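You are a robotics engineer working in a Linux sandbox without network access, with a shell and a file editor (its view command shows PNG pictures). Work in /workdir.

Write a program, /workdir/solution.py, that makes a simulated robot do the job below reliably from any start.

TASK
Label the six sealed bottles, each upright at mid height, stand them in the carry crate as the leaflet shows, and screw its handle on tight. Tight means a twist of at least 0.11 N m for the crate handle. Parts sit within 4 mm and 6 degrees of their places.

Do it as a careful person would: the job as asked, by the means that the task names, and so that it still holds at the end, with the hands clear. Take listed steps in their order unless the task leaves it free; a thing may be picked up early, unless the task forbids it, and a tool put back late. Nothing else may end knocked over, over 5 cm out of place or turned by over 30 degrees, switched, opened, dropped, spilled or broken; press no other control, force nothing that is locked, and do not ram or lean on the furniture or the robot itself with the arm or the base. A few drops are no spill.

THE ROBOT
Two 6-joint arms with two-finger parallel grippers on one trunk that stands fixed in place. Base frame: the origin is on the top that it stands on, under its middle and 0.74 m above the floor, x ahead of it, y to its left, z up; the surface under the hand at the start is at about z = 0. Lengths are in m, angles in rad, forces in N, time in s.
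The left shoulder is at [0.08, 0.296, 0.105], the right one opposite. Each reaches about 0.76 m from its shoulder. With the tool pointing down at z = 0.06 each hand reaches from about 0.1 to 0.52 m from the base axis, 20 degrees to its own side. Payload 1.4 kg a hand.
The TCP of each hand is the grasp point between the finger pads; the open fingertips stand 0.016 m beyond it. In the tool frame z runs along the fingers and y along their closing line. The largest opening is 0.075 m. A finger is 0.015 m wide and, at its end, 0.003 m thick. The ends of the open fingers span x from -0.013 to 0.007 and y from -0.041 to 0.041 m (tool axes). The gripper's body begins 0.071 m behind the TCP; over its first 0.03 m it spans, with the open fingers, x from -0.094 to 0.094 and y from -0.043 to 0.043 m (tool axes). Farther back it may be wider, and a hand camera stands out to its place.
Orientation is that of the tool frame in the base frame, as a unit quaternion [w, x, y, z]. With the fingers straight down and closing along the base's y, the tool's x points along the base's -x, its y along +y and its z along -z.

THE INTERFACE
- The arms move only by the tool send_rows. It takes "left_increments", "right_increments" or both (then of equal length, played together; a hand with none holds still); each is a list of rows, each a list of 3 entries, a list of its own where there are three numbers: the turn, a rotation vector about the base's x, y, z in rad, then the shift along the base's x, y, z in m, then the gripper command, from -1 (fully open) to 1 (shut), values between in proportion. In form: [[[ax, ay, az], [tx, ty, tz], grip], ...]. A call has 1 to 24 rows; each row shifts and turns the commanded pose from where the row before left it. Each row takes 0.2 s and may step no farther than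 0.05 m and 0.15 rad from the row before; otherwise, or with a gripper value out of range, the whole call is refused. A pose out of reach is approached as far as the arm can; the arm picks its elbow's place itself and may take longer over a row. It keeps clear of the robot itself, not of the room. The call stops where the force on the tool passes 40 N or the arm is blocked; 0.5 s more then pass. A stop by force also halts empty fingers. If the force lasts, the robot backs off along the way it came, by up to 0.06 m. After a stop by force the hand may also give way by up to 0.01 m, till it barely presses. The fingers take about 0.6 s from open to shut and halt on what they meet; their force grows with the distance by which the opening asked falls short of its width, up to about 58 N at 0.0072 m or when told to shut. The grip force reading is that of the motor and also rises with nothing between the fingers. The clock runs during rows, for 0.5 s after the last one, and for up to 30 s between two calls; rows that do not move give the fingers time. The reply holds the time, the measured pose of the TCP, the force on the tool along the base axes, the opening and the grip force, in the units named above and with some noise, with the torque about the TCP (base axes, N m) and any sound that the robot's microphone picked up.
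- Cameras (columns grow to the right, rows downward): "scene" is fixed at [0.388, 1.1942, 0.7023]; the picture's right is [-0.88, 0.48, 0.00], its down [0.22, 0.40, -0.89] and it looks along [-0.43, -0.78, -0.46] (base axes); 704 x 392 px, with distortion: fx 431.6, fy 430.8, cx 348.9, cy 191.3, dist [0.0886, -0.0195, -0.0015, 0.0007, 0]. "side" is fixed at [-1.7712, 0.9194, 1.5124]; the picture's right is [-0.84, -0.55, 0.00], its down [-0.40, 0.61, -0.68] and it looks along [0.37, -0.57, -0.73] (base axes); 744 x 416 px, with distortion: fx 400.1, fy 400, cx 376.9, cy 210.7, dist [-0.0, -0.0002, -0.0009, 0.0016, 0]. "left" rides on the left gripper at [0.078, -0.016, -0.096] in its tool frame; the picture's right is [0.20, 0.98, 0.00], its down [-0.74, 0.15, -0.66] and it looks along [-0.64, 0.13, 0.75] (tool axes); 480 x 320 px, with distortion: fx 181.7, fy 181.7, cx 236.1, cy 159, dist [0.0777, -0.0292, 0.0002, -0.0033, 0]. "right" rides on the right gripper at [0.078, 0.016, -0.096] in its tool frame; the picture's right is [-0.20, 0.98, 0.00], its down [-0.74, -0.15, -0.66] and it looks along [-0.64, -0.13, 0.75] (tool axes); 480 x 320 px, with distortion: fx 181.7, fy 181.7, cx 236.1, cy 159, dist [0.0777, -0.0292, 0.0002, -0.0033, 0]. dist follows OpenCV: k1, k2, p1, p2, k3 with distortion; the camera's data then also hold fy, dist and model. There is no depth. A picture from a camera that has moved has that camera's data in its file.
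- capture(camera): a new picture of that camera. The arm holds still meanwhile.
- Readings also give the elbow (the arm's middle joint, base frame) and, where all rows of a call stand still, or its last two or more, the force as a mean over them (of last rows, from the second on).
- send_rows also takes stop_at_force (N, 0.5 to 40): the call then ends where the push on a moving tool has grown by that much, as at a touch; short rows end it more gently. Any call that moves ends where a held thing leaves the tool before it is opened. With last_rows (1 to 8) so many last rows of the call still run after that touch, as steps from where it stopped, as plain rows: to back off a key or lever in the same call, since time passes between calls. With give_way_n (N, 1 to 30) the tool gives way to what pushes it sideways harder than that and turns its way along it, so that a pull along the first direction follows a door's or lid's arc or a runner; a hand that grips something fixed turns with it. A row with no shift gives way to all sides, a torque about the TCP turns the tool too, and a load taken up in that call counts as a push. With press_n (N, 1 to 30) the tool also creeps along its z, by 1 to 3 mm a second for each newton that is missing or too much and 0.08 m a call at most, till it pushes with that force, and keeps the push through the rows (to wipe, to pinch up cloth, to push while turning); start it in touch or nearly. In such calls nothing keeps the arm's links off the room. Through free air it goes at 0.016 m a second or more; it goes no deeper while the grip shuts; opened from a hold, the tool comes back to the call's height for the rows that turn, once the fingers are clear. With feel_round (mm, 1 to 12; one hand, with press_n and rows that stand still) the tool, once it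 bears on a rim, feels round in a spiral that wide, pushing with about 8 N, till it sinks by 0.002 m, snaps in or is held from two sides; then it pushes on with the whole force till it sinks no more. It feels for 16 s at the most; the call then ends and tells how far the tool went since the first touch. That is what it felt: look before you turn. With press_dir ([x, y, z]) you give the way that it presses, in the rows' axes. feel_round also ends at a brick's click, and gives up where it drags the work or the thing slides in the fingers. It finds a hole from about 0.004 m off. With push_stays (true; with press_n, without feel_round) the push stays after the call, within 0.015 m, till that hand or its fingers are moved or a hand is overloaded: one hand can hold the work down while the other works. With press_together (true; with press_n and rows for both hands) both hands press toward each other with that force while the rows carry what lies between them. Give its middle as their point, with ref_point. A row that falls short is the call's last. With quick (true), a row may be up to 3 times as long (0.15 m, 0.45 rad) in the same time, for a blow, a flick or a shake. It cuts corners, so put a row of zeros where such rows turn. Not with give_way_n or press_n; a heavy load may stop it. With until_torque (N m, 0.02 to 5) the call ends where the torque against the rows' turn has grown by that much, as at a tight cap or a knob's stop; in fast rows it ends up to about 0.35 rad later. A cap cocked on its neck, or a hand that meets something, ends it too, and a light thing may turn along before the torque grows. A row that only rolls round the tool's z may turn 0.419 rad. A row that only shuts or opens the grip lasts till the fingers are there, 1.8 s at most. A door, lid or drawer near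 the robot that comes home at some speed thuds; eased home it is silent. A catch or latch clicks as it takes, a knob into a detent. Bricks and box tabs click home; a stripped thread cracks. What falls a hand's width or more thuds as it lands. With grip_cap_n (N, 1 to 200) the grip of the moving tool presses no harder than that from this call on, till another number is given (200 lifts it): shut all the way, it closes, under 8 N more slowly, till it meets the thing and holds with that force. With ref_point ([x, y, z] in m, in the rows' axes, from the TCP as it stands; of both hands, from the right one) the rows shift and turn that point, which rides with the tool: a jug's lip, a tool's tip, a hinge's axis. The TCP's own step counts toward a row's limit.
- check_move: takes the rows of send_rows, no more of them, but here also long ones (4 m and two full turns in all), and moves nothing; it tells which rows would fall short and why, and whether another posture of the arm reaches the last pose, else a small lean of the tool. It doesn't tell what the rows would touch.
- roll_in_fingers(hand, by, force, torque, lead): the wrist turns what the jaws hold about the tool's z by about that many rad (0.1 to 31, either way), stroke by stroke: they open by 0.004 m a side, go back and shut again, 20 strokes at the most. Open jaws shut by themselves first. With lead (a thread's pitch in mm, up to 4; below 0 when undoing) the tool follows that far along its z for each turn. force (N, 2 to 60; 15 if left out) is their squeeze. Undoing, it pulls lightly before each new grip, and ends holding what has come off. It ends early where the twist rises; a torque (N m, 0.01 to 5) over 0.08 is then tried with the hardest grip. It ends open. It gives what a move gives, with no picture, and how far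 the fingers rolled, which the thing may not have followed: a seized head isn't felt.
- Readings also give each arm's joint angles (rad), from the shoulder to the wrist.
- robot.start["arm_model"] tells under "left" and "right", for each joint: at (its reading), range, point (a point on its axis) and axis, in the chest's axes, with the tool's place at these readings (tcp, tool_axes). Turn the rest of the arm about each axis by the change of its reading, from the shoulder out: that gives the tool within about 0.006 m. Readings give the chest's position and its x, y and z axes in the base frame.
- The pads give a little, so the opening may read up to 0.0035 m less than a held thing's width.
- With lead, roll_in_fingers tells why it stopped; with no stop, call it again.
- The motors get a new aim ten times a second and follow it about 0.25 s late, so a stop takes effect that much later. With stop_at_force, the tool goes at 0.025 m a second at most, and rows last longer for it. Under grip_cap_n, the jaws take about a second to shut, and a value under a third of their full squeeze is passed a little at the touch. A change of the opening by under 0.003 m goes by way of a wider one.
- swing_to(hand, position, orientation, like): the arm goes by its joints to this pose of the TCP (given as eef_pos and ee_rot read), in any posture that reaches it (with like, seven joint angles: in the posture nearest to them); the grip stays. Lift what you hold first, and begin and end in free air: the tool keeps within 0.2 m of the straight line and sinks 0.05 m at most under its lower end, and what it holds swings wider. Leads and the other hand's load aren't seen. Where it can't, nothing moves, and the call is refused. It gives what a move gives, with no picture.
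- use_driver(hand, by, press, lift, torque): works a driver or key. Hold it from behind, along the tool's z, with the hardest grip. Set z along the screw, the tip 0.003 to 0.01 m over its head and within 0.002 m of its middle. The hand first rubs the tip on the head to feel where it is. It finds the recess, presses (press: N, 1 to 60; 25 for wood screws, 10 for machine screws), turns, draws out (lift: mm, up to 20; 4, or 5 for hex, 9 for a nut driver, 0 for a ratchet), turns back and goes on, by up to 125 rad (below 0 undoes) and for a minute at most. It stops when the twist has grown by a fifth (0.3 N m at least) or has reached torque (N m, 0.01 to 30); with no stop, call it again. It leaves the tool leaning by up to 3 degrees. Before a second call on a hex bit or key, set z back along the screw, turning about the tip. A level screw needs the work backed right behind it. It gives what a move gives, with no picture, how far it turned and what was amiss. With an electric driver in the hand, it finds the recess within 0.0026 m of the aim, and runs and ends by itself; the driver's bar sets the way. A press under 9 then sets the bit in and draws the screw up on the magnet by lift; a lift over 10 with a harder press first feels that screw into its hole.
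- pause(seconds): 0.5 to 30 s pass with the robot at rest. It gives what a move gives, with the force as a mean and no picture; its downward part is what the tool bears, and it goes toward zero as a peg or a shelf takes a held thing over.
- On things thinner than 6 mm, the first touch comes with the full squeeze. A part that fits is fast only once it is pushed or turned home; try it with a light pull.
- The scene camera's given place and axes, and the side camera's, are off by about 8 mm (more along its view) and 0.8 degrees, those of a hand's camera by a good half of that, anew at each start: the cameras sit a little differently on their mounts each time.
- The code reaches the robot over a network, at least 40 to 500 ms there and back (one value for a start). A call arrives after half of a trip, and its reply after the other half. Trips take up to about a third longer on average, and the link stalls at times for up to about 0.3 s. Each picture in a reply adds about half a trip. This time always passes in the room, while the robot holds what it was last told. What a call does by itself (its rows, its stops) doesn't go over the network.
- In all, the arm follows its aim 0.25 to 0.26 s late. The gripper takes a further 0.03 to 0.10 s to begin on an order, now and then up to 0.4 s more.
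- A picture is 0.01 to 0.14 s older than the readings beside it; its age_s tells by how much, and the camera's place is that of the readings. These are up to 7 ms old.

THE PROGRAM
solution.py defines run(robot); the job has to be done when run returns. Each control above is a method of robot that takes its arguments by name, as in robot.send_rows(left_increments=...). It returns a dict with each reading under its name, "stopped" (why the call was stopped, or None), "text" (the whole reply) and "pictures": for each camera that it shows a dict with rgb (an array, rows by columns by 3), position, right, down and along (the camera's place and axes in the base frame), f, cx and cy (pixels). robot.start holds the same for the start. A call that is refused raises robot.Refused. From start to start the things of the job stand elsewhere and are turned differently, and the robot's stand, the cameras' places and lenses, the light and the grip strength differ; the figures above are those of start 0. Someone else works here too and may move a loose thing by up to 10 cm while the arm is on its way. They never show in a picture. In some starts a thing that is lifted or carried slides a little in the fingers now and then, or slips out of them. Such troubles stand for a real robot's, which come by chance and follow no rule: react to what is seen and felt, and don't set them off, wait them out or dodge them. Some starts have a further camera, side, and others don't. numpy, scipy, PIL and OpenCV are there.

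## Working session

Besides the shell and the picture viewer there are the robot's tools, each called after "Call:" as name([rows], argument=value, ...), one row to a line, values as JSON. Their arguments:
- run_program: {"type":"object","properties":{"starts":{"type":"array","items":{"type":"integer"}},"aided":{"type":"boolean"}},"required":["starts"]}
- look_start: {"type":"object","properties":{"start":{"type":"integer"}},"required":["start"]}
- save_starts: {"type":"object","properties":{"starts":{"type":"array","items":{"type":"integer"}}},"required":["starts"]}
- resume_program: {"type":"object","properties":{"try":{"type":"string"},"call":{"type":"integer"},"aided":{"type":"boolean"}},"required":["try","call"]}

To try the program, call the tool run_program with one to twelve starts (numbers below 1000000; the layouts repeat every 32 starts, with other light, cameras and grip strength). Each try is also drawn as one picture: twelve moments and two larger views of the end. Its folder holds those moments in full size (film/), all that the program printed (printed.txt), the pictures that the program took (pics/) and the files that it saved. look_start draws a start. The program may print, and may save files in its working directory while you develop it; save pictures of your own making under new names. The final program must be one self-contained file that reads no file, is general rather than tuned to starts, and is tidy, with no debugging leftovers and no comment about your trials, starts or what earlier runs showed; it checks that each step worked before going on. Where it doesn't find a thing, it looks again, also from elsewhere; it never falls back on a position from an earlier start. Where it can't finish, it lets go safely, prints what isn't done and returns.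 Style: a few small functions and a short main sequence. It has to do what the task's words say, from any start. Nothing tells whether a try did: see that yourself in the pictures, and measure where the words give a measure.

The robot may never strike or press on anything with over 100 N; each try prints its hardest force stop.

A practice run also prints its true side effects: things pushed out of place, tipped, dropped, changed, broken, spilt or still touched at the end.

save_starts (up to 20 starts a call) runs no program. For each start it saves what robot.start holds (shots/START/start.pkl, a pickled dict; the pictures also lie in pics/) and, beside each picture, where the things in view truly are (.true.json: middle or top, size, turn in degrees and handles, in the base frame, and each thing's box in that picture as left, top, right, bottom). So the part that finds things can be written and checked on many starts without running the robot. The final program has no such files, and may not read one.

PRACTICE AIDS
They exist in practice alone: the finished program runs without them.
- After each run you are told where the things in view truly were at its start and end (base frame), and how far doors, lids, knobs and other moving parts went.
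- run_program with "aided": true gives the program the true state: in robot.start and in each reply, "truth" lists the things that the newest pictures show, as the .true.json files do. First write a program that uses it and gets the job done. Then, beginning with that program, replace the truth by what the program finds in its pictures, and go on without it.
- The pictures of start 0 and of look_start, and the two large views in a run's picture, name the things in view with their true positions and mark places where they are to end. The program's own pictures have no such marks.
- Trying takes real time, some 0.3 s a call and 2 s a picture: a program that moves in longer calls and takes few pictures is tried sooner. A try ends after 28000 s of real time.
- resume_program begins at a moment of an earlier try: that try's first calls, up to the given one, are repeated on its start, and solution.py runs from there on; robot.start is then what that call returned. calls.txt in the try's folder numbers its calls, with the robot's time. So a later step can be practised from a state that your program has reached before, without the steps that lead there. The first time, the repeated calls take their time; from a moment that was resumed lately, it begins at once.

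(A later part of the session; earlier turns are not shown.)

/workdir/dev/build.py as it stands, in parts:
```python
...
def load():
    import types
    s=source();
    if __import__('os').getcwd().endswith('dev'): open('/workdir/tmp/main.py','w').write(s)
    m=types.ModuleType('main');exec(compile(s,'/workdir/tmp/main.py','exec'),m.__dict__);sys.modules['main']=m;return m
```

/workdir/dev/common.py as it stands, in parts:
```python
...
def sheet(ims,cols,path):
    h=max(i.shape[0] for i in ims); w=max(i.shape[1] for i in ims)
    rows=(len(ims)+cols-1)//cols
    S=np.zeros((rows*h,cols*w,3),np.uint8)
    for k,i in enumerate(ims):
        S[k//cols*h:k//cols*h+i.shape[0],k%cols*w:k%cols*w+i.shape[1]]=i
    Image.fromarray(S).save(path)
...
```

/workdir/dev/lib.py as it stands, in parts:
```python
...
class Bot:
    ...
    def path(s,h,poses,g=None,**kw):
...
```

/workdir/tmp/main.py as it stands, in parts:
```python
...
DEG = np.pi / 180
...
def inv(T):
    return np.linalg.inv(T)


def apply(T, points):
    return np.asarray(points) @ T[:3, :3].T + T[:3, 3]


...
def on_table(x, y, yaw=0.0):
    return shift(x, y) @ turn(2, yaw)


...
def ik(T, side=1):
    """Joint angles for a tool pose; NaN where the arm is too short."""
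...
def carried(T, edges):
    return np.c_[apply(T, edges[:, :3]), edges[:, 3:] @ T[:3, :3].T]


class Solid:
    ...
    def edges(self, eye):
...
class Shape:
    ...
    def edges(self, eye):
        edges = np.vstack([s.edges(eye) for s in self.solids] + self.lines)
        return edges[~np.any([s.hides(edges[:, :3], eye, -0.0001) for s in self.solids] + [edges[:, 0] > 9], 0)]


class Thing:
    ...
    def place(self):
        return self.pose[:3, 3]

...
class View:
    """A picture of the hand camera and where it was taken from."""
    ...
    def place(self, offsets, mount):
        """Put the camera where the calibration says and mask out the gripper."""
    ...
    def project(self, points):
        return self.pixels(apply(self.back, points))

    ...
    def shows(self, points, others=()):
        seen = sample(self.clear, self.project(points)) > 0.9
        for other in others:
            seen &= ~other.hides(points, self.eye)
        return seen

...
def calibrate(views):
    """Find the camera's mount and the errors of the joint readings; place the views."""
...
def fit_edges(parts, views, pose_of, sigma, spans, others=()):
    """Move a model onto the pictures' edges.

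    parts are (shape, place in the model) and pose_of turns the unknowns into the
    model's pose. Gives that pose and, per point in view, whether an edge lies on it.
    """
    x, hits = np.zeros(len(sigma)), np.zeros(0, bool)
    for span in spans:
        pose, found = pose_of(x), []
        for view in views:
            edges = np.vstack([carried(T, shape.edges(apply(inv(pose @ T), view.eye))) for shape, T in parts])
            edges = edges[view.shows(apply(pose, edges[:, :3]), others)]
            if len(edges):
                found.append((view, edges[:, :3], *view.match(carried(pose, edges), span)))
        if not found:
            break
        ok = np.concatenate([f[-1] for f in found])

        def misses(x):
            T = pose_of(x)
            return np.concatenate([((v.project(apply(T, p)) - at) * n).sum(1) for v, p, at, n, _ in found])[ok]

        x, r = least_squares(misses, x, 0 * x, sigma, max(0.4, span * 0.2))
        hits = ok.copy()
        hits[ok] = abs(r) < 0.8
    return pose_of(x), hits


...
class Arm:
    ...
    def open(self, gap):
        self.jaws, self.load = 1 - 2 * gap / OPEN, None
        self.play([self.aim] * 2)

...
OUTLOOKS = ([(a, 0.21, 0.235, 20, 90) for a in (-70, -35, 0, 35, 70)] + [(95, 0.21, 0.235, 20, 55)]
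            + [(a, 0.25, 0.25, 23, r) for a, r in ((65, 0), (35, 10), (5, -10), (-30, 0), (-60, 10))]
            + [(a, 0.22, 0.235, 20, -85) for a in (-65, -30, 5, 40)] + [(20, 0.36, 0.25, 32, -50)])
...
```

```bash
cd /workdir; for f in dv.py rec.py par.py build.py view.py sv.py evaldet.py; do echo "#### $f"; cat dev/$f; done
```

```text
#### dv.py
import build;M=build.load()
from main import *
from sv import slog,struth,SV,pickle,sheet,txt,glob,os
import time
np.set_printoptions(precision=2,suppress=True,linewidth=170)
def sviews(s,fresh=False):
    L=slog(s);V=[View(l['pic'],l['r']['left_finger_gap']) for l in L];f=f'/workdir/tmp/cal_{s}.pkl'
    if fresh or not os.path.exists(f):
        off,mount=calibrate(V);pickle.dump((off,mount,[ik(v.tool)-v.q for v in V]),open(f,'wb'))
    off,mount,own=pickle.load(open(f,'rb'))
    for v,o in zip(V,own): v.place(o,mount)
    return V,struth(L),off,mount
def tpose(t,dy=0): return on_table(*t['centre'][:2],(t['yaw']+dy)*DEG)
def named(T,n): return [t for t in T if t['name']==n]
def overlay(v,pts=(),sc=2,crop=None,mask=False,cols=((255,0,255),(0,255,0),(255,255,0),(0,255,255))):
    im=v.rgb.copy()
    if mask: im[v.clear<.5]//=2
    im=cv2.resize(im,None,fx=sc,fy=sc,interpolation=cv2.INTER_CUBIC)
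    for k,P in enumerate(pts):
        if len(P)==0: continue
        for u in (v.project(P[:,:3]) if P.shape[1]>2 else P): cv2.circle(im,tuple((((u+.5)*sc-.5)*8).round().astype(int).tolist()),7,cols[k%len(cols)],-1,16,3)
    im=im[::-1,::-1]
    if crop: im=im[int(crop[1]*sc):int(crop[3]*sc),int(crop[0]*sc):int(crop[2]*sc)]
    return np.ascontiguousarray(im)
def vis_edges(v,shape,T,others=()):
    E=carried(T,shape.edges(apply(inv(T),v.eye)));return E[v.shows(E[:,:3],others)]
#### rec.py
"""dev wrapper: records every call so that a run can be replayed offline"""
import pickle,time
class Rec:
    def __init__(s,robot): s.robot=robot;s.start=robot.start;s.Refused=robot.Refused;s.log=[('start',{},dict(robot.start))];s.truth=robot.start.get('truth');s.last=robot.start
    def __getattr__(s,name):
        def call(**kw):
            r=getattr(s.robot,name)(**kw);s.log.append((name,kw,r))
            if r.get('truth') is not None and name=='capture': s.truth=r['truth']
            if name!='capture': s.last=r
            return r
        return call
    def save(s): pickle.dump(s.log,open('rec.pkl','wb'))
#### par.py
import os
os.environ['OMP_NUM_THREADS']=os.environ['OPENBLAS_NUM_THREADS']='1'
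from multiprocessing import Pool
def pmap(f,xs):
    import cv2;cv2.setNumThreads(1)
    with Pool(2) as p:
        for r in p.imap(f,xs): yield r
#### build.py
import glob,sys
def source(): return '\n\n'.join(open(f).read().rstrip('\n')+'\n' for f in sorted(glob.glob('/workdir/src/[a-z]_*.py')))
def load():
    import types
    s=source();
    if __import__('os').getcwd().endswith('dev'): open('/workdir/tmp/main.py','w').write(s)
    m=types.ModuleType('main');exec(compile(s,'/workdir/tmp/main.py','exec'),m.__dict__);sys.modules['main']=m;return m
#### view.py
import sys
from common import *
# usage: view.py run glob cols scale rot180
run,pat,cols,sc=sys.argv[1],sys.argv[2],int(sys.argv[3]),float(sys.argv[4])
rot=len(sys.argv)>5 and sys.argv[5]=='r'
d=glob.glob(f'/workdir/runs/{run}_*')[0]
fs=[]
for p in pat.split(','): fs+=sorted(glob.glob(f'{d}/{p}.png'))
ims=[]
for f in fs:
    im=np.array(Image.open(f).convert('RGB'))
    if rot: im=im[::-1,::-1]
    im=cv2.resize(im,None,fx=sc,fy=sc,interpolation=cv2.INTER_CUBIC if sc>1 else cv2.INTER_AREA)
    ims.append(txt(im,os.path.basename(f)[:-4]))
sheet(ims,cols,'/workdir/tmp/v.png');print(len(ims))
#### sv.py
from vis import *
def surveys():
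    out={}
    for d in sorted(glob.glob('/workdir/runs/02[89]_*')+glob.glob('/workdir/runs/030_*')):
        out[int(d.split('start')[1])]=d
    return out
SV=surveys()
def slog(s): return pickle.load(open(SV[s]+'/log.pkl','rb'))
def struth(L): return list({(t['name'],tuple(t['centre'])):t for l in L for t in l['truth']}.values())
#### evaldet.py
from par import *
from dv import *
import sys
def err(P,t,dy,sym):
    d=np.hypot(*(P[:2,3]-t['centre'][:2]));a=((heading(P[:3,0])/DEG-t['yaw']-dy+sym/2)%sym-sym/2);return d,a
def one(s):
    V,T,off,mount=sviews(s);t0=time.time();top=Overhead(V);o=f'{s}'
    lb=named(T,'sticky label');rk=dict(centre=np.mean([t['centre'] for t in lb],0),yaw=lb[0]['yaw'])
    for nm,f,t,sym,sh in[('R',rack_guesses,[rk],180,RACK),('H',handle_guesses,named(T,'crate handle'),180,HANDLE)]:
        G=f(top);d,a=err(G[0],t[0],0,sym);o+=' %s %.0f %.0f'%(nm,d*1000,a)+('!!' if d>.02 or abs(a)>15 else '')
    t1=time.time();B=named(T,'sealed bottle');G=find_bottles(top)
    ok=lambda b:any(np.linalg.norm(b.point(z=.0785)-t['centre'])<.02 for t in B)
    o+='|'+' '.join('%.0f%s%s'%(b.score*100,'+' if ok(b) else '-','L' if b.pose[2,2]<.5 else '') for b in G[2:8])
    return o+' %.0f+%.0fs'%(t1-t0,time.time()-t1)
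for l in pmap(one,[int(a) for a in sys.argv[1:]] or [s for s in SV if s not in(38,40,41)]): print(l)
```

View /workdir/start0/pics/000_scene.png

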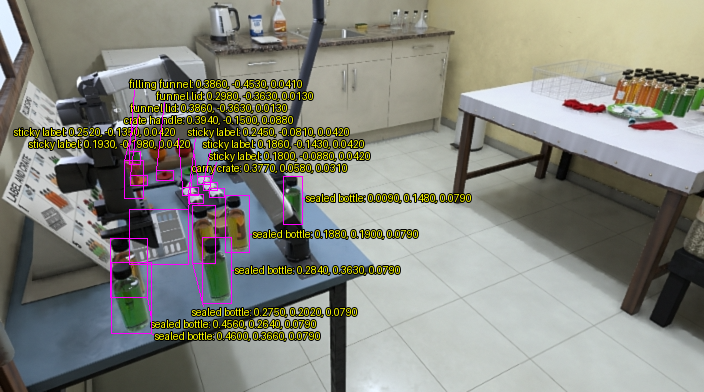

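Call:
run_program(starts=[51,62,63,72,42,46,55,0,34,36,37,40], aided=true)

```text
start 51: the program ran to its end; ended at 50 s after 36 calls; force stops 0; side effects: none; picture: runs/031_start51/film.png
truly, at the start (base frame, m): carry crate middle [0.378, 0.127, 0.031], turned -98.0 degrees; sealed bottle middle [0.254, 0.268, 0.025], turned 2.0 degrees; sticky label middle [0.14, -0.029, 0.042], turned -163.0 degrees; sealed bottle middle [0.316, 0.271, 0.079], turned 151.0 degrees; sticky label middle [0.156, -0.082, 0.042], turned -163.0 degrees; sealed bottle middle [0.407, 0.318, 0.079], turned -162.0 degrees; sticky label middle [0.172, -0.134, 0.042], turned -163.0 degrees; sealed bottle middle [0.169, 0.443, 0.079], turned -161.0 degrees; sticky label middle [0.203, -0.01, 0.042], turned -163.0 degrees; sealed bottle middle [0.281, 0.371, 0.079], turned -33.0 degrees; sticky label middle [0.219, -0.062, 0.042], turned -163.0 degrees; sealed bottle middle [0.385, 0.413, 0.079], turned 133.0 degrees; sticky label middle [0.235, -0.115, 0.042], turned -163.0 degrees; crate handle middle [0.4, -0.022, 0.088], turned -101.0 degrees; filling funnel middle [0.386, -0.353, 0.041], turned -90.0 degrees; funnel lid middle [0.386, -0.263, 0.013], turned -90.0 degrees
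truly, at the end (base frame, m): carry crate middle [0.378, 0.127, 0.031], turned -98.0 degrees; sealed bottle middle [0.254, 0.268, 0.025], turned 2.0 degrees; sticky label middle [0.14, -0.029, 0.042], turned -163.0 degrees; sealed bottle middle [0.316, 0.271, 0.079], turned 151.0 degrees; sticky label middle [0.156, -0.082, 0.042], turned -163.0 degrees; sealed bottle middle [0.407, 0.318, 0.079], turned -162.0 degrees; sticky label middle [0.172, -0.134, 0.042], turned -163.0 degrees; sealed bottle middle [0.169, 0.443, 0.079], turned -161.0 degrees; sticky label middle [0.203, -0.01, 0.042], turned -163.0 degrees; sealed bottle middle [0.281, 0.371, 0.079], turned -33.0 degrees; sticky label middle [0.219, -0.062, 0.042], turned -163.0 degrees; sealed bottle middle [0.385, 0.413, 0.079], turned 133.0 degrees; sticky label middle [0.235, -0.115, 0.042], turned -163.0 degrees; crate handle middle [0.4, -0.022, 0.088], turned -101.0 degrees; filling funnel middle [0.21, -0.353, 0.041], turned -90.0 degrees; filling funnel middle [0.298, -0.353, 0.041], turned -90.0 degrees

start 62: the program ran to its end; ended at 45 s after 36 calls; force stops 0; side effects: none; picture: runs/031_start62/film.png
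truly, at the start (base frame, m): carry crate middle [0.323, 0.256, 0.031], turned -91.0 degrees; sealed bottle middle [0.189, 0.381, 0.079], turned 64.0 degrees; sticky label middle [0.211, 0.045, 0.042], turned -175.0 degrees; sealed bottle middle [0.298, 0.401, 0.079], turned -34.0 degrees; sticky label middle [0.216, -0.01, 0.042], turned -175.0 degrees; sealed bottle middle [0.39, 0.429, 0.079], turned 1.0 degrees; sticky label middle [0.22, -0.064, 0.042], turned -175.0 degrees; sealed bottle middle [0.128, 0.531, 0.025], turned -25.0 degrees; sticky label middle [0.276, 0.051, 0.042], turned -175.0 degrees; sealed bottle middle [0.32, 0.517, 0.079], turned 115.0 degrees; sticky label middle [0.281, -0.004, 0.042], turned -175.0 degrees; sealed bottle middle [0.211, 0.525, 0.079], turned 117.0 degrees; sticky label middle [0.286, -0.058, 0.042], turned -175.0 degrees; crate handle middle [0.48, 0.052, 0.088], turned -112.0 degrees; filling funnel middle [0.386, -0.253, 0.041], turned -90.0 degrees; filling funnel middle [0.298, -0.253, 0.041], turned -90.0 degrees
truly, at the end (base frame, m): carry crate middle [0.323, 0.256, 0.031], turned -91.0 degrees; sealed bottle middle [0.189, 0.381, 0.079], turned 64.0 degrees; sticky label middle [0.211, 0.045, 0.042], turned -175.0 degrees; sealed bottle middle [0.298, 0.401, 0.079], turned -34.0 degrees; sticky label middle [0.216, -0.01, 0.042], turned -175.0 degrees; sealed bottle middle [0.39, 0.429, 0.079], turned 1.0 degrees; sticky label middle [0.22, -0.064, 0.042], turned -175.0 degrees; sealed bottle middle [0.128, 0.531, 0.025], turned -25.0 degrees; sticky label middle [0.276, 0.051, 0.042], turned -175.0 degrees; sealed bottle middle [0.32, 0.517, 0.079], turned 115.0 degrees; sticky label middle [0.281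, -0.004, 0.042], turned -175.0 degrees; sealed bottle middle [0.211, 0.525, 0.079], turned 117.0 degrees; sticky label middle [0.286, -0.058, 0.042], turned -175.0 degrees; crate handle middle [0.48, 0.052, 0.088], turned -112.0 degrees; leaflet middle [0.558, 0.374, 0.133], turned -85.0 degrees; stand base middle [0.268, -0.465, 0.111], turned -90.0 degrees

start 63: the program ran to its end; ended at 40 s after 36 calls; force stops 0; side effects: none; picture: runs/031_start63/film.png
truly, at the start (base frame, m): carry crate middle [0.312, 0.175, 0.031], turned 0.0 degrees; sealed bottle middle [0.111, 0.415, 0.079], turned -2.0 degrees; sticky label middle [0.124, 0.006, 0.042], turned -153.0 degrees; sealed bottle middle [0.23, 0.352, 0.025], turned 2.0 degrees; sticky label middle [0.149, -0.042, 0.042], turned -153.0 degrees; sealed bottle middle [0.336, 0.487, 0.025], turned -22.0 degrees; sticky label middle [0.175, -0.091, 0.042], turned -153.0 degrees; sealed bottle middle [0.065, 0.491, 0.079], turned 143.0 degrees; sticky label middle [0.183, 0.037, 0.042], turned -153.0 degrees; sealed bottle middle [0.279, 0.513, 0.079], turned 21.0 degrees; sticky label middle [0.208, -0.012, 0.042], turned -153.0 degrees; sealed bottle middle [0.408, 0.454, 0.079], turned -154.0 degrees; sticky label middle [0.233, -0.061, 0.042], turned -153.0 degrees; crate handle middle [0.329, -0.03, 0.088], turned -91.0 degrees; filling funnel middle [0.336, -0.303, 0.041], turned -90.0 degrees; funnel lid middle [0.336, -0.213, 0.013], turned -90.0 degrees
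truly, at the end (base frame, m): carry crate middle [0.312, 0.175, 0.031], turned 0.0 degrees; sealed bottle middle [0.111, 0.415, 0.079], turned -2.0 degrees; sticky label middle [0.124, 0.006, 0.042], turned -153.0 degrees; sealed bottle middle [0.23, 0.352, 0.025], turned 2.0 degrees; sticky label middle [0.149, -0.042, 0.042], turned -153.0 degrees; sealed bottle middle [0.336, 0.487, 0.025], turned -22.0 degrees; sticky label middle [0.175, -0.091, 0.042], turned -153.0 degrees; sealed bottle middle [0.065, 0.491, 0.079], turned 143.0 degrees; sticky label middle [0.183, 0.037, 0.042], turned -153.0 degrees; sealed bottle middle [0.279, 0.513, 0.079], turned 21.0 degrees; sticky label middle [0.208, -0.012, 0.042], turned -153.0 degrees; sealed bottle middle [0.408, 0.454, 0.079], turned -154.0 degrees; sticky label middle [0.233, -0.061, 0.042], turned -153.0 degrees; crate handle middle [0.329, -0.03, 0.088], turned -91.0 degrees; filling funnel middle [0.248, -0.303, 0.041], turned -90.0 degrees; filling funnel middle [0.336, -0.303, 0.041], turned -90.0 degrees

start 72: the program ran to its end; ended at 48 s after 36 calls; force stops 0; side effects: none; picture: runs/031_start72/film.png
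truly, at the start (base frame, m): carry crate middle [0.41, 0.215, 0.031], turned -84.0 degrees; sealed bottle middle [0.182, 0.406, 0.079], turned -147.0 degrees; sticky label middle [0.291, 0.046, 0.042], turned 158.0 degrees; sealed bottle middle [0.269, 0.375, 0.079], turned -101.0 degrees; sticky label middle [0.271, -0.005, 0.042], turned 158.0 degrees; sealed bottle middle [0.437, 0.408, 0.079], turned -89.0 degrees; sticky label middle [0.251, -0.056, 0.042], turned 158.0 degrees; sealed bottle middle [0.048, 0.538, 0.025], turned 1.0 degrees; sticky label middle [0.353, 0.022, 0.042], turned 158.0 degrees; sealed bottle middle [0.339, 0.449, 0.079], turned -97.0 degrees; sticky label middle [0.332, -0.029, 0.042], turned 158.0 degrees; sealed bottle middle [0.503, 0.543, 0.079], turned 31.0 degrees; sticky label middle [0.312, -0.08, 0.042], turned 158.0 degrees; crate handle middle [0.447, 0.014, 0.088], turned -98.0 degrees; filling funnel middle [0.436, -0.253, 0.041], turned -90.0 degrees; filling funnel middle [0.348, -0.253, 0.041], turned -90.0 degrees
truly, at the end (base frame, m): carry crate middle [0.41, 0.215, 0.031], turned -84.0 degrees; sealed bottle middle [0.182, 0.406, 0.079], turned -147.0 degrees; sticky label middle [0.291, 0.046, 0.042], turned 158.0 degrees; sealed bottle middle [0.269, 0.375, 0.079], turned -101.0 degrees; sticky label middle [0.271, -0.005, 0.042], turned 158.0 degrees; sealed bottle middle [0.437, 0.408, 0.079], turned -89.0 degrees; sticky label middle [0.251, -0.056, 0.042], turned 158.0 degrees; sealed bottle middle [0.048, 0.538, 0.025], turned 1.0 degrees; sticky label middle [0.353, 0.022, 0.042], turned 158.0 degrees; sealed bottle middle [0.339, 0.449, 0.079], turned -97.0 degrees; sticky label middle [0.332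, -0.029, 0.042], turned 158.0 degrees; sealed bottle middle [0.503, 0.543, 0.079], turned 31.0 degrees; sticky label middle [0.312, -0.08, 0.042], turned 158.0 degrees; crate handle middle [0.447, 0.014, 0.088], turned -98.0 degrees; leaflet middle [0.61, 0.258, 0.133], turned -89.0 degrees; stand base middle [0.318, -0.465, 0.111], turned -90.0 degrees

start 42: the program ran to its end; ended at 42 s after 36 calls; force stops 0; side effects: none; picture: runs/031_start42/film.png
truly, at the start (base frame, m): carry crate middle [0.417, 0.342, 0.031], turned -18.0 degrees; sealed bottle middle [0.256, 0.543, 0.079], turned -91.0 degrees; sealed bottle middle [0.334, 0.525, 0.079], turned -37.0 degrees; sticky label middle [0.263, 0.14, 0.042], turned 170.0 degrees; sealed bottle middle [0.465, 0.535, 0.079], turned -110.0 degrees; sticky label middle [0.253, 0.086, 0.042], turned 170.0 degrees; sealed bottle middle [0.105, 0.516, 0.079], turned 25.0 degrees; sticky label middle [0.338, 0.182, 0.042], turned 170.0 degrees; sealed bottle middle [0.277, 0.651, 0.079], turned -79.0 degrees; sticky label middle [0.328, 0.128, 0.042], turned 170.0 degrees; sealed bottle middle [0.491, 0.704, 0.079], turned 77.0 degrees; sticky label middle [0.318, 0.074, 0.042], turned 170.0 degrees; crate handle middle [0.471, 0.167, 0.088], turned -106.0 degrees; drip tray middle [0.428, -0.315, 0.011], turned -90.0 degrees; stand base middle [0.318, -0.315, 0.111], turned -90.0 degrees; funnel rail middle [0.509, -0.315, 0.018], turned -90.0 degrees
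truly, at the end (base frame, m): carry crate middle [0.417, 0.342, 0.031], turned -18.0 degrees; sealed bottle middle [0.256, 0.543, 0.079], turned -91.0 degrees; sealed bottle middle [0.334, 0.525, 0.079], turned -37.0 degrees; sticky label middle [0.263, 0.14, 0.042], turned 170.0 degrees; sealed bottle middle [0.465, 0.535, 0.079], turned -110.0 degrees; sticky label middle [0.253, 0.086, 0.042], turned 170.0 degrees; sealed bottle middle [0.105, 0.516, 0.079], turned 25.0 degrees; sticky label middle [0.338, 0.182, 0.042], turned 170.0 degrees; sealed bottle middle [0.277, 0.651, 0.079], turned -79.0 degrees; sticky label middle [0.328, 0.128, 0.042], turned 170.0 degrees; sealed bottle middle [0.491, 0.704, 0.079], turned 77.0 degrees; sticky label middle [0.318, 0.074, 0.042], turned 170.0 degrees; crate handle middle [0.471, 0.167, 0.088], turned -106.0 degrees; bottle cradle middle [0.253, 0.395, 0.018], turned -90.0 degrees; leaflet middle [0.637, 0.395, 0.133], turned -90.0 degrees; stand base middle [0.318, -0.315, 0.111], turned -90.0 degrees

start 46: the program ran to its end; ended at 45 s after 36 calls; force stops 0; side effects: none; picture: runs/031_start46/film.png
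truly, at the start (base frame, m): carry crate middle [0.425, 0.356, 0.031], turned -85.0 degrees; sealed bottle middle [0.158, 0.563, 0.079], turned 134.0 degrees; sticky label middle [0.225, 0.231, 0.042], turned 174.0 degrees; sealed bottle middle [0.28, 0.528, 0.079], turned -159.0 degrees; sticky label middle [0.219, 0.176, 0.042], turned 174.0 degrees; sealed bottle middle [0.44, 0.591, 0.079], turned 118.0 degrees; sticky label middle [0.212, 0.122, 0.042], turned 174.0 degrees; sealed bottle middle [0.245, 0.635, 0.079], turned -175.0 degrees; sticky label middle [0.29, 0.224, 0.042], turned 174.0 degrees; sealed bottle middle [0.286, 0.718, 0.079], turned 17.0 degrees; sticky label middle [0.284, 0.169, 0.042], turned 174.0 degrees; sealed bottle middle [0.47, 0.701, 0.079], turned 145.0 degrees; sticky label middle [0.278, 0.114, 0.042], turned 174.0 degrees; crate handle middle [0.379, 0.17, 0.088], turned -64.0 degrees; drip tray middle [0.428, -0.315, 0.011], turned -90.0 degrees; stand base middle [0.318, -0.315, 0.111], turned -90.0 degrees
truly, at the end (base frame, m): carry crate middle [0.425, 0.356, 0.031], turned -85.0 degrees; sealed bottle middle [0.158, 0.563, 0.079], turned 134.0 degrees; sticky label middle [0.225, 0.231, 0.042], turned 174.0 degrees; sealed bottle middle [0.28, 0.528, 0.079], turned -159.0 degrees; sticky label middle [0.219, 0.176, 0.042], turned 174.0 degrees; sealed bottle middle [0.44, 0.591, 0.079], turned 118.0 degrees; sticky label middle [0.212, 0.122, 0.042], turned 174.0 degrees; sealed bottle middle [0.245, 0.635, 0.079], turned -175.0 degrees; sticky label middle [0.29, 0.224, 0.042], turned 174.0 degrees; sealed bottle middle [0.286, 0.718, 0.079], turned 17.0 degrees; sticky label middle [0.284, 0.169, 0.042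], turned 174.0 degrees; sealed bottle middle [0.47, 0.701, 0.079], turned 145.0 degrees; sticky label middle [0.278, 0.114, 0.042], turned 174.0 degrees; crate handle middle [0.379, 0.17, 0.088], turned -64.0 degrees; leaflet middle [0.62, 0.393, 0.133], turned -92.0 degrees; bottle cradle middle [0.253, 0.395, 0.018], turned -90.0 degrees

start 55: the program ran to its end; ended at 54 s after 36 calls; force stops 0; side effects: none; picture: runs/031_start55/film.png
truly, at the start (base frame, m): carry crate middle [0.345, -0.018, 0.031], turned 179.0 degrees; sealed bottle middle [0.089, 0.111, 0.079], turned 18.0 degrees; sealed bottle middle [0.183, 0.194, 0.079], turned 40.0 degrees; sticky label middle [0.237, -0.194, 0.042], turned -175.0 degrees; sealed bottle middle [0.368, 0.169, 0.079], turned 37.0 degrees; sticky label middle [0.242, -0.249, 0.042], turned -175.0 degrees; sealed bottle middle [0.27, 0.2, 0.079], turned -9.0 degrees; sealed bottle middle [0.281, 0.354, 0.079], turned 134.0 degrees; sticky label middle [0.303, -0.188, 0.042], turned -175.0 degrees; sealed bottle middle [0.409, 0.251, 0.079], turned 179.0 degrees; sticky label middle [0.308, -0.243, 0.042], turned -175.0 degrees; crate handle middle [0.398, -0.169, 0.088], turned -98.0 degrees; funnel lid middle [0.386, -0.363, 0.013], turned -90.0 degrees; funnel lid middle [0.298, -0.363, 0.013], turned -90.0 degrees; handle stand middle [0.398, -0.169, 0.02], turned -98.0 degrees; filling funnel middle [0.386, -0.453, 0.041], turned -90.0 degrees
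truly, at the end (base frame, m): carry crate middle [0.345, -0.018, 0.031], turned 179.0 degrees; sealed bottle middle [0.089, 0.111, 0.079], turned 18.0 degrees; sealed bottle middle [0.183, 0.194, 0.079], turned 40.0 degrees; sticky label middle [0.237, -0.194, 0.042], turned -175.0 degrees; sealed bottle middle [0.368, 0.169, 0.079], turned 37.0 degrees; sticky label middle [0.242, -0.249, 0.042], turned -175.0 degrees; sealed bottle middle [0.27, 0.2, 0.079], turned -9.0 degrees; sticky label middle [0.298, -0.133, 0.042], turned -175.0 degrees; sealed bottle middle [0.281, 0.354, 0.079], turned 134.0 degrees; sticky label middle [0.303, -0.188, 0.042], turned -175.0 degrees; sealed bottle middle [0.409, 0.251, 0.079], turned 179.0 degrees; sticky label middle [0.308, -0.243, 0.042], turned -175.0 degrees; crate handle middle [0.398, -0.169, 0.088], turned -98.0 degrees; filling funnel middle [0.21, -0.453, 0.041], turned -90.0 degrees; filling funnel middle [0.298, -0.453, 0.041], turned -90.0 degrees; filling funnel middle [0.386, -0.453, 0.041], turned -90.0 degrees

start 0: the program ran to its end; ended at 47 s after 36 calls; force stops 0; side effects: none; picture: runs/031_start0/film.png
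truly, at the start (base frame, m): carry crate middle [0.377, 0.058, 0.031], turned -92.0 degrees; sealed bottle middle [0.188, 0.19, 0.079], turned -57.0 degrees; sticky label middle [0.18, -0.088, 0.042], turned -173.0 degrees; sealed bottle middle [0.275, 0.202, 0.079], turned 50.0 degrees; sticky label middle [0.186, -0.143, 0.042], turned -173.0 degrees; sealed bottle middle [0.456, 0.264, 0.079], turned 102.0 degrees; sticky label middle [0.193, -0.198, 0.042], turned -173.0 degrees; sealed bottle middle [0.009, 0.148, 0.079], turned 95.0 degrees; sticky label middle [0.245, -0.081, 0.042], turned -173.0 degrees; sealed bottle middle [0.284, 0.363, 0.079], turned 7.0 degrees; sticky label middle [0.252, -0.135, 0.042], turned -173.0 degrees; sealed bottle middle [0.46, 0.366, 0.079], turned 98.0 degrees; crate handle middle [0.394, -0.15, 0.088], turned -59.0 degrees; funnel lid middle [0.386, -0.363, 0.013], turned -90.0 degrees; funnel lid middle [0.298, -0.363, 0.013], turned -90.0 degrees; filling funnel middle [0.386, -0.453, 0.041], turned -90.0 degrees
truly, at the end (base frame, m): carry crate middle [0.377, 0.058, 0.031], turned -92.0 degrees; sealed bottle middle [0.188, 0.19, 0.079], turned -57.0 degrees; sticky label middle [0.18, -0.088, 0.042], turned -173.0 degrees; sealed bottle middle [0.275, 0.202, 0.079], turned 50.0 degrees; sticky label middle [0.186, -0.143, 0.042], turned -173.0 degrees; sealed bottle middle [0.456, 0.264, 0.079], turned 102.0 degrees; sticky label middle [0.193, -0.198, 0.042], turned -173.0 degrees; sealed bottle middle [0.009, 0.148, 0.079], turned 95.0 degrees; sticky label middle [0.245, -0.081, 0.042], turned -173.0 degrees; sealed bottle middle [0.284, 0.363, 0.079], turned 7.0 degrees; sticky label middle [0.252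, -0.135, 0.042], turned -173.0 degrees; sealed bottle middle [0.46, 0.366, 0.079], turned 98.0 degrees; crate handle middle [0.394, -0.15, 0.088], turned -59.0 degrees; filling funnel middle [0.21, -0.453, 0.041], turned -90.0 degrees; filling funnel middle [0.298, -0.453, 0.041], turned -90.0 degrees; filling funnel middle [0.386, -0.453, 0.041], turned -90.0 degrees

start 34: the program ran to its end; ended at 40 s after 36 calls; force stops 0; side effects: none; picture: runs/031_start34/film.png
truly, at the start (base frame, m): carry crate middle [0.424, 0.429, 0.031], turned -88.0 degrees; sealed bottle middle [0.231, 0.654, 0.079], turned -73.0 degrees; sticky label middle [0.25, 0.194, 0.042], turned -167.0 degrees; sealed bottle middle [0.28, 0.528, 0.079], turned 116.0 degrees; sticky label middle [0.261, 0.14, 0.042], turned -167.0 degrees; sealed bottle middle [0.38, 0.591, 0.079], turned 113.0 degrees; sticky label middle [0.273, 0.086, 0.042], turned -167.0 degrees; sealed bottle middle [0.214, 0.74, 0.079], turned -69.0 degrees; sticky label middle [0.314, 0.208, 0.042], turned -167.0 degrees; sealed bottle middle [0.33, 0.683, 0.079], turned 175.0 degrees; sticky label middle [0.326, 0.154, 0.042], turned -167.0 degrees; sealed bottle middle [0.454, 0.705, 0.079], turned -146.0 degrees; crate handle middle [0.436, 0.175, 0.088], turned -123.0 degrees; drip tray middle [0.428, -0.315, 0.011], turned -90.0 degrees; stand base middle [0.318, -0.315, 0.111], turned -90.0 degrees; funnel rail middle [0.509, -0.315, 0.018], turned -90.0 degrees
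truly, at the end (base frame, m): carry crate middle [0.424, 0.429, 0.031], turned -88.0 degrees; sealed bottle middle [0.231, 0.654, 0.079], turned -73.0 degrees; sticky label middle [0.25, 0.194, 0.042], turned -167.0 degrees; sealed bottle middle [0.28, 0.528, 0.079], turned 116.0 degrees; sticky label middle [0.261, 0.14, 0.042], turned -167.0 degrees; sealed bottle middle [0.38, 0.591, 0.079], turned 113.0 degrees; sticky label middle [0.273, 0.086, 0.042], turned -167.0 degrees; sealed bottle middle [0.214, 0.74, 0.079], turned -69.0 degrees; sticky label middle [0.314, 0.208, 0.042], turned -167.0 degrees; sealed bottle middle [0.33, 0.683, 0.079], turned 175.0 degrees; sticky label middle [0.326, 0.154, 0.042], turned -167.0 degrees; sealed bottle middle [0.454, 0.705, 0.079], turned -146.0 degrees; crate handle middle [0.436, 0.175, 0.088], turned -123.0 degrees; bottle cradle middle [0.253, 0.395, 0.018], turned -90.0 degrees; leaflet middle [0.621, 0.389, 0.133], turned -90.0 degrees; stand base middle [0.318, -0.315, 0.111], turned -90.0 degrees

start 36: the program ran to its end; ended at 41 s after 36 calls; force stops 0; side effects: none; picture: runs/031_start36/film.png
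truly, at the start (base frame, m): carry crate middle [0.398, 0.387, 0.031], turned -113.0 degrees; sealed bottle middle [0.255, 0.53, 0.079], turned -98.0 degrees; sticky label middle [0.225, 0.174, 0.042], turned -158.0 degrees; sealed bottle middle [0.378, 0.564, 0.079], turned -40.0 degrees; sticky label middle [0.245, 0.123, 0.042], turned -158.0 degrees; sealed bottle middle [0.514, 0.609, 0.079], turned -9.0 degrees; sticky label middle [0.266, 0.072, 0.042], turned -158.0 degrees; sealed bottle middle [0.14, 0.531, 0.079], turned -146.0 degrees; sticky label middle [0.286, 0.199, 0.042], turned -158.0 degrees; sealed bottle middle [0.273, 0.706, 0.079], turned 0.0 degrees; sticky label middle [0.306, 0.148, 0.042], turned -158.0 degrees; sealed bottle middle [0.458, 0.694, 0.079], turned 93.0 degrees; sticky label middle [0.327, 0.097, 0.042], turned -158.0 degrees; crate handle middle [0.451, 0.201, 0.088], turned -80.0 degrees; drip tray middle [0.428, -0.315, 0.011], turned -90.0 degrees; stand base middle [0.318, -0.315, 0.111], turned -90.0 degrees
truly, at the end (base frame, m): carry crate middle [0.398, 0.387, 0.031], turned -113.0 degrees; sealed bottle middle [0.255, 0.53, 0.079], turned -98.0 degrees; sticky label middle [0.225, 0.174, 0.042], turned -158.0 degrees; sealed bottle middle [0.378, 0.564, 0.079], turned -40.0 degrees; sticky label middle [0.245, 0.123, 0.042], turned -158.0 degrees; sealed bottle middle [0.514, 0.609, 0.079], turned -9.0 degrees; sticky label middle [0.266, 0.072, 0.042], turned -158.0 degrees; sealed bottle middle [0.14, 0.531, 0.079], turned -146.0 degrees; sticky label middle [0.286, 0.199, 0.042], turned -158.0 degrees; sealed bottle middle [0.273, 0.706, 0.079], turned 0.0 degrees; sticky label middle [0.306, 0.148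, 0.042], turned -158.0 degrees; sealed bottle middle [0.458, 0.694, 0.079], turned 93.0 degrees; sticky label middle [0.327, 0.097, 0.042], turned -158.0 degrees; crate handle middle [0.451, 0.201, 0.088], turned -80.0 degrees; bottle cradle middle [0.253, 0.395, 0.018], turned -90.0 degrees; leaflet middle [0.613, 0.339, 0.133], turned -90.0 degrees

start 37: the program ran to its end; ended at 42 s after 36 calls; force stops 0; side effects: none; picture: runs/031_start37/film.png
truly, at the start (base frame, m): carry crate middle [0.392, 0.184, 0.031], turned -97.0 degrees; sealed bottle middle [0.171, 0.399, 0.079], turned -31.0 degrees; sticky label middle [0.239, 0.034, 0.042], turned 175.0 degrees; sealed bottle middle [0.315, 0.332, 0.079], turned 63.0 degrees; sticky label middle [0.234, -0.021, 0.042], turned 175.0 degrees; sealed bottle middle [0.438, 0.339, 0.079], turned -102.0 degrees; sticky label middle [0.228, -0.075, 0.042], turned 175.0 degrees; sealed bottle middle [0.297, 0.565, 0.079], turned -133.0 degrees; sticky label middle [0.305, 0.028, 0.042], turned 175.0 degrees; sealed bottle middle [0.276, 0.415, 0.079], turned 144.0 degrees; sticky label middle [0.299, -0.027, 0.042], turned 175.0 degrees; sealed bottle middle [0.434, 0.436, 0.079], turned 147.0 degrees; sticky label middle [0.294, -0.082, 0.042], turned 175.0 degrees; crate handle middle [0.426, -0.033, 0.088], turned -64.0 degrees; filling funnel middle [0.436, -0.303, 0.041], turned -90.0 degrees; filling funnel middle [0.348, -0.303, 0.041], turned -90.0 degrees
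truly, at the end (base frame, m): carry crate middle [0.392, 0.184, 0.031], turned -97.0 degrees; sealed bottle middle [0.171, 0.399, 0.079], turned -31.0 degrees; sticky label middle [0.239, 0.034, 0.042], turned 175.0 degrees; sealed bottle middle [0.315, 0.332, 0.079], turned 63.0 degrees; sticky label middle [0.234, -0.021, 0.042], turned 175.0 degrees; sealed bottle middle [0.438, 0.339, 0.079], turned -102.0 degrees; sticky label middle [0.228, -0.075, 0.042], turned 175.0 degrees; sealed bottle middle [0.297, 0.565, 0.079], turned -133.0 degrees; sticky label middle [0.305, 0.028, 0.042], turned 175.0 degrees; sealed bottle middle [0.276, 0.415, 0.079], turned 144.0 degrees; sticky label middle [0.299, -0.027, 0.042], turned 175.0 degrees; sealed bottle middle [0.434, 0.436, 0.079], turned 147.0 degrees; sticky label middle [0.294, -0.082, 0.042], turned 175.0 degrees; crate handle middle [0.426, -0.033, 0.088], turned -64.0 degrees; filling funnel middle [0.26, -0.303, 0.041], turned -90.0 degrees; spacer middle [0.223, -0.375, 0.025], turned -90.0 degrees

start 40: the program ran to its end; ended at 42 s after 36 calls; force stops 0; side effects: none; picture: runs/031_start40/film.png
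truly, at the start (base frame, m): carry crate middle [0.41, 0.215, 0.031], turned -84.0 degrees; sealed bottle middle [0.182, 0.406, 0.079], turned -147.0 degrees; sticky label middle [0.291, 0.046, 0.042], turned 158.0 degrees; sealed bottle middle [0.269, 0.375, 0.079], turned -101.0 degrees; sticky label middle [0.271, -0.005, 0.042], turned 158.0 degrees; sealed bottle middle [0.437, 0.408, 0.079], turned -89.0 degrees; sticky label middle [0.251, -0.056, 0.042], turned 158.0 degrees; sealed bottle middle [0.048, 0.538, 0.025], turned 1.0 degrees; sticky label middle [0.353, 0.022, 0.042], turned 158.0 degrees; sealed bottle middle [0.339, 0.449, 0.079], turned -97.0 degrees; sticky label middle [0.332, -0.029, 0.042], turned 158.0 degrees; sealed bottle middle [0.503, 0.543, 0.079], turned 31.0 degrees; sticky label middle [0.312, -0.08, 0.042], turned 158.0 degrees; crate handle middle [0.447, 0.014, 0.088], turned -98.0 degrees; filling funnel middle [0.348, -0.253, 0.041], turned -90.0 degrees; filling funnel middle [0.436, -0.253, 0.041], turned -90.0 degrees
truly, at the end (base frame, m): carry crate middle [0.41, 0.215, 0.031], turned -84.0 degrees; sealed bottle middle [0.182, 0.406, 0.079], turned -147.0 degrees; sticky label middle [0.291, 0.046, 0.042], turned 158.0 degrees; sealed bottle middle [0.269, 0.375, 0.079], turned -101.0 degrees; sticky label middle [0.271, -0.005, 0.042], turned 158.0 degrees; sealed bottle middle [0.437, 0.408, 0.079], turned -89.0 degrees; sticky label middle [0.251, -0.056, 0.042], turned 158.0 degrees; sealed bottle middle [0.048, 0.538, 0.025], turned 1.0 degrees; sticky label middle [0.353, 0.022, 0.042], turned 158.0 degrees; sealed bottle middle [0.339, 0.449, 0.079], turned -97.0 degrees; sticky label middle [0.332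, -0.029, 0.042], turned 158.0 degrees; sealed bottle middle [0.503, 0.543, 0.079], turned 31.0 degrees; sticky label middle [0.312, -0.08, 0.042], turned 158.0 degrees; crate handle middle [0.447, 0.014, 0.088], turned -98.0 degrees; leaflet middle [0.61, 0.258, 0.133], turned -89.0 degrees; stand base middle [0.318, -0.465, 0.111], turned -90.0 degrees
```

```bash
cd /workdir/dev; cat > dv.py <<'EOF'
import build;M=build.load()
from main import *
import pickle,glob,os,time
from common import sheet,txt
np.set_printoptions(precision=2,suppress=True,linewidth=170)
def rundir(run,s=None): return sorted(glob.glob(f'/workdir/runs/{run:03d}_start{"*" if s is None else s}'))[0]
def rlog(run,s=None): return pickle.load(open(rundir(run,s)+'/rec.pkl','rb'))
def captures(L):
    out=[];last=L[0][2]
    for k,(n,kw,r) in enumerate(L):
        if n=='capture': out.append(dict(k=k,pic=r['pictures'][kw['camera']],gap=last['left_finger_gap'],truth=r.get('truth') or [],r=last))
        else: last=r
    return out
def alltruth(C): return list({(t['name'],tuple(np.round(t['centre'],2))):t for c in C for t in c['truth']}.values())
SV={int(d.split('start')[1]):d for d in sorted(glob.glob('/workdir/runs/031_*'))}
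def sviews(s,fresh=False):
    C=captures(pickle.load(open(SV[s]+'/rec.pkl','rb')))[:len(OUTLOOKS)];V=[View(c['pic'],c['gap']) for c in C];f=f'/workdir/tmp/cal2_{s}.pkl'
    if fresh or not os.path.exists(f):
        off,mount=calibrate(V);pickle.dump((off,mount,[ik(v.tool)-v.q for v in V]),open(f,'wb'))
    off,mount,own=pickle.load(open(f,'rb'))
    for v,o in zip(V,own): v.place(o,mount)
    return V,alltruth(C),off,mount
def tpose(t,dy=0): return on_table(*t['centre'][:2],(t['yaw']+dy)*DEG)
def named(T,n): return [t for t in T if t['name']==n]
def overlay(v,pts=(),sc=2,crop=None,mask=False,cols=((255,0,255),(0,255,0),(255,255,0),(0,255,255))):
    im=v.rgb.copy()
    if mask: im[v.clear<.5]//=2
    im=cv2.resize(im,None,fx=sc,fy=sc,interpolation=cv2.INTER_CUBIC)
    for k,P in enumerate(pts):
        if len(P)==0: continue
        for u in (v.project(P[:,:3]) if P.shape[1]>2 else P): cv2.circle(im,tuple((((u+.5)*sc-.5)*8).round().astype(int).tolist()),7,cols[k%len(cols)],-1,16,3)
    im=im[::-1,::-1]
    if crop: im=im[int(crop[1]*sc):int(crop[3]*sc),int(crop[0]*sc):int(crop[2]*sc)]
    return np.ascontiguousarray(im)
def vis_edges(v,shape,T,others=()):
    E=carried(T,shape.edges(apply(inv(T),v.eye)));return E[v.shows(E[:,:3],others)]
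EOF
cat > t4.py <<'EOF'
from dv import *
import sys
s=int(sys.argv[1]);V,T,off,mount=sviews(s)
print(off/DEG);print(T[0])
sheet([overlay(v,sc=1) for v in V],4,'/workdir/tmp/v.png')
EOF
python t4.py 63; cat common.py
```

```text
[ 1.85  2.12 -2.69  4.2   3.79  2.07]
{'name': 'carry crate', 'centre': [0.312, 0.175, 0.031], 'size': [0.17, 0.128, 0.062], 'yaw': 0.0, 'tilt': 0, 'foot_top_z': [0.0, 0.062]}
import pickle, json, glob, os, numpy as np, cv2
from PIL import Image
def load(s):
    return pickle.load(open(f'/workdir/shots/{s}/start.pkl','rb'))
def truth(s):
    out={}
    th=[]
    for f in glob.glob(f'/workdir/shots/{s}/pics/*.true.json'):
        for t in json.load(open(f))['things']:
            k=(t['name'],tuple(t['centre']))
            if k not in out: out[k]=t
    return list(out.values())
def starts():
    return sorted(int(x) for x in os.listdir('/workdir/shots'))
def sheet(ims,cols,path):
    h=max(i.shape[0] for i in ims); w=max(i.shape[1] for i in ims)
    rows=(len(ims)+cols-1)//cols
    S=np.zeros((rows*h,cols*w,3),np.uint8)
    for k,i in enumerate(ims):
        S[k//cols*h:k//cols*h+i.shape[0],k%cols*w:k%cols*w+i.shape[1]]=i
    Image.fromarray(S).save(path)
def txt(im,s,p=(4,16),c=(255,255,0)):
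    im=np.ascontiguousarray(im)
    cv2.putText(im,str(s),p,0,0.5,(0,0,0),3);cv2.putText(im,str(s),p,0,0.5,c,1)
    return im
```

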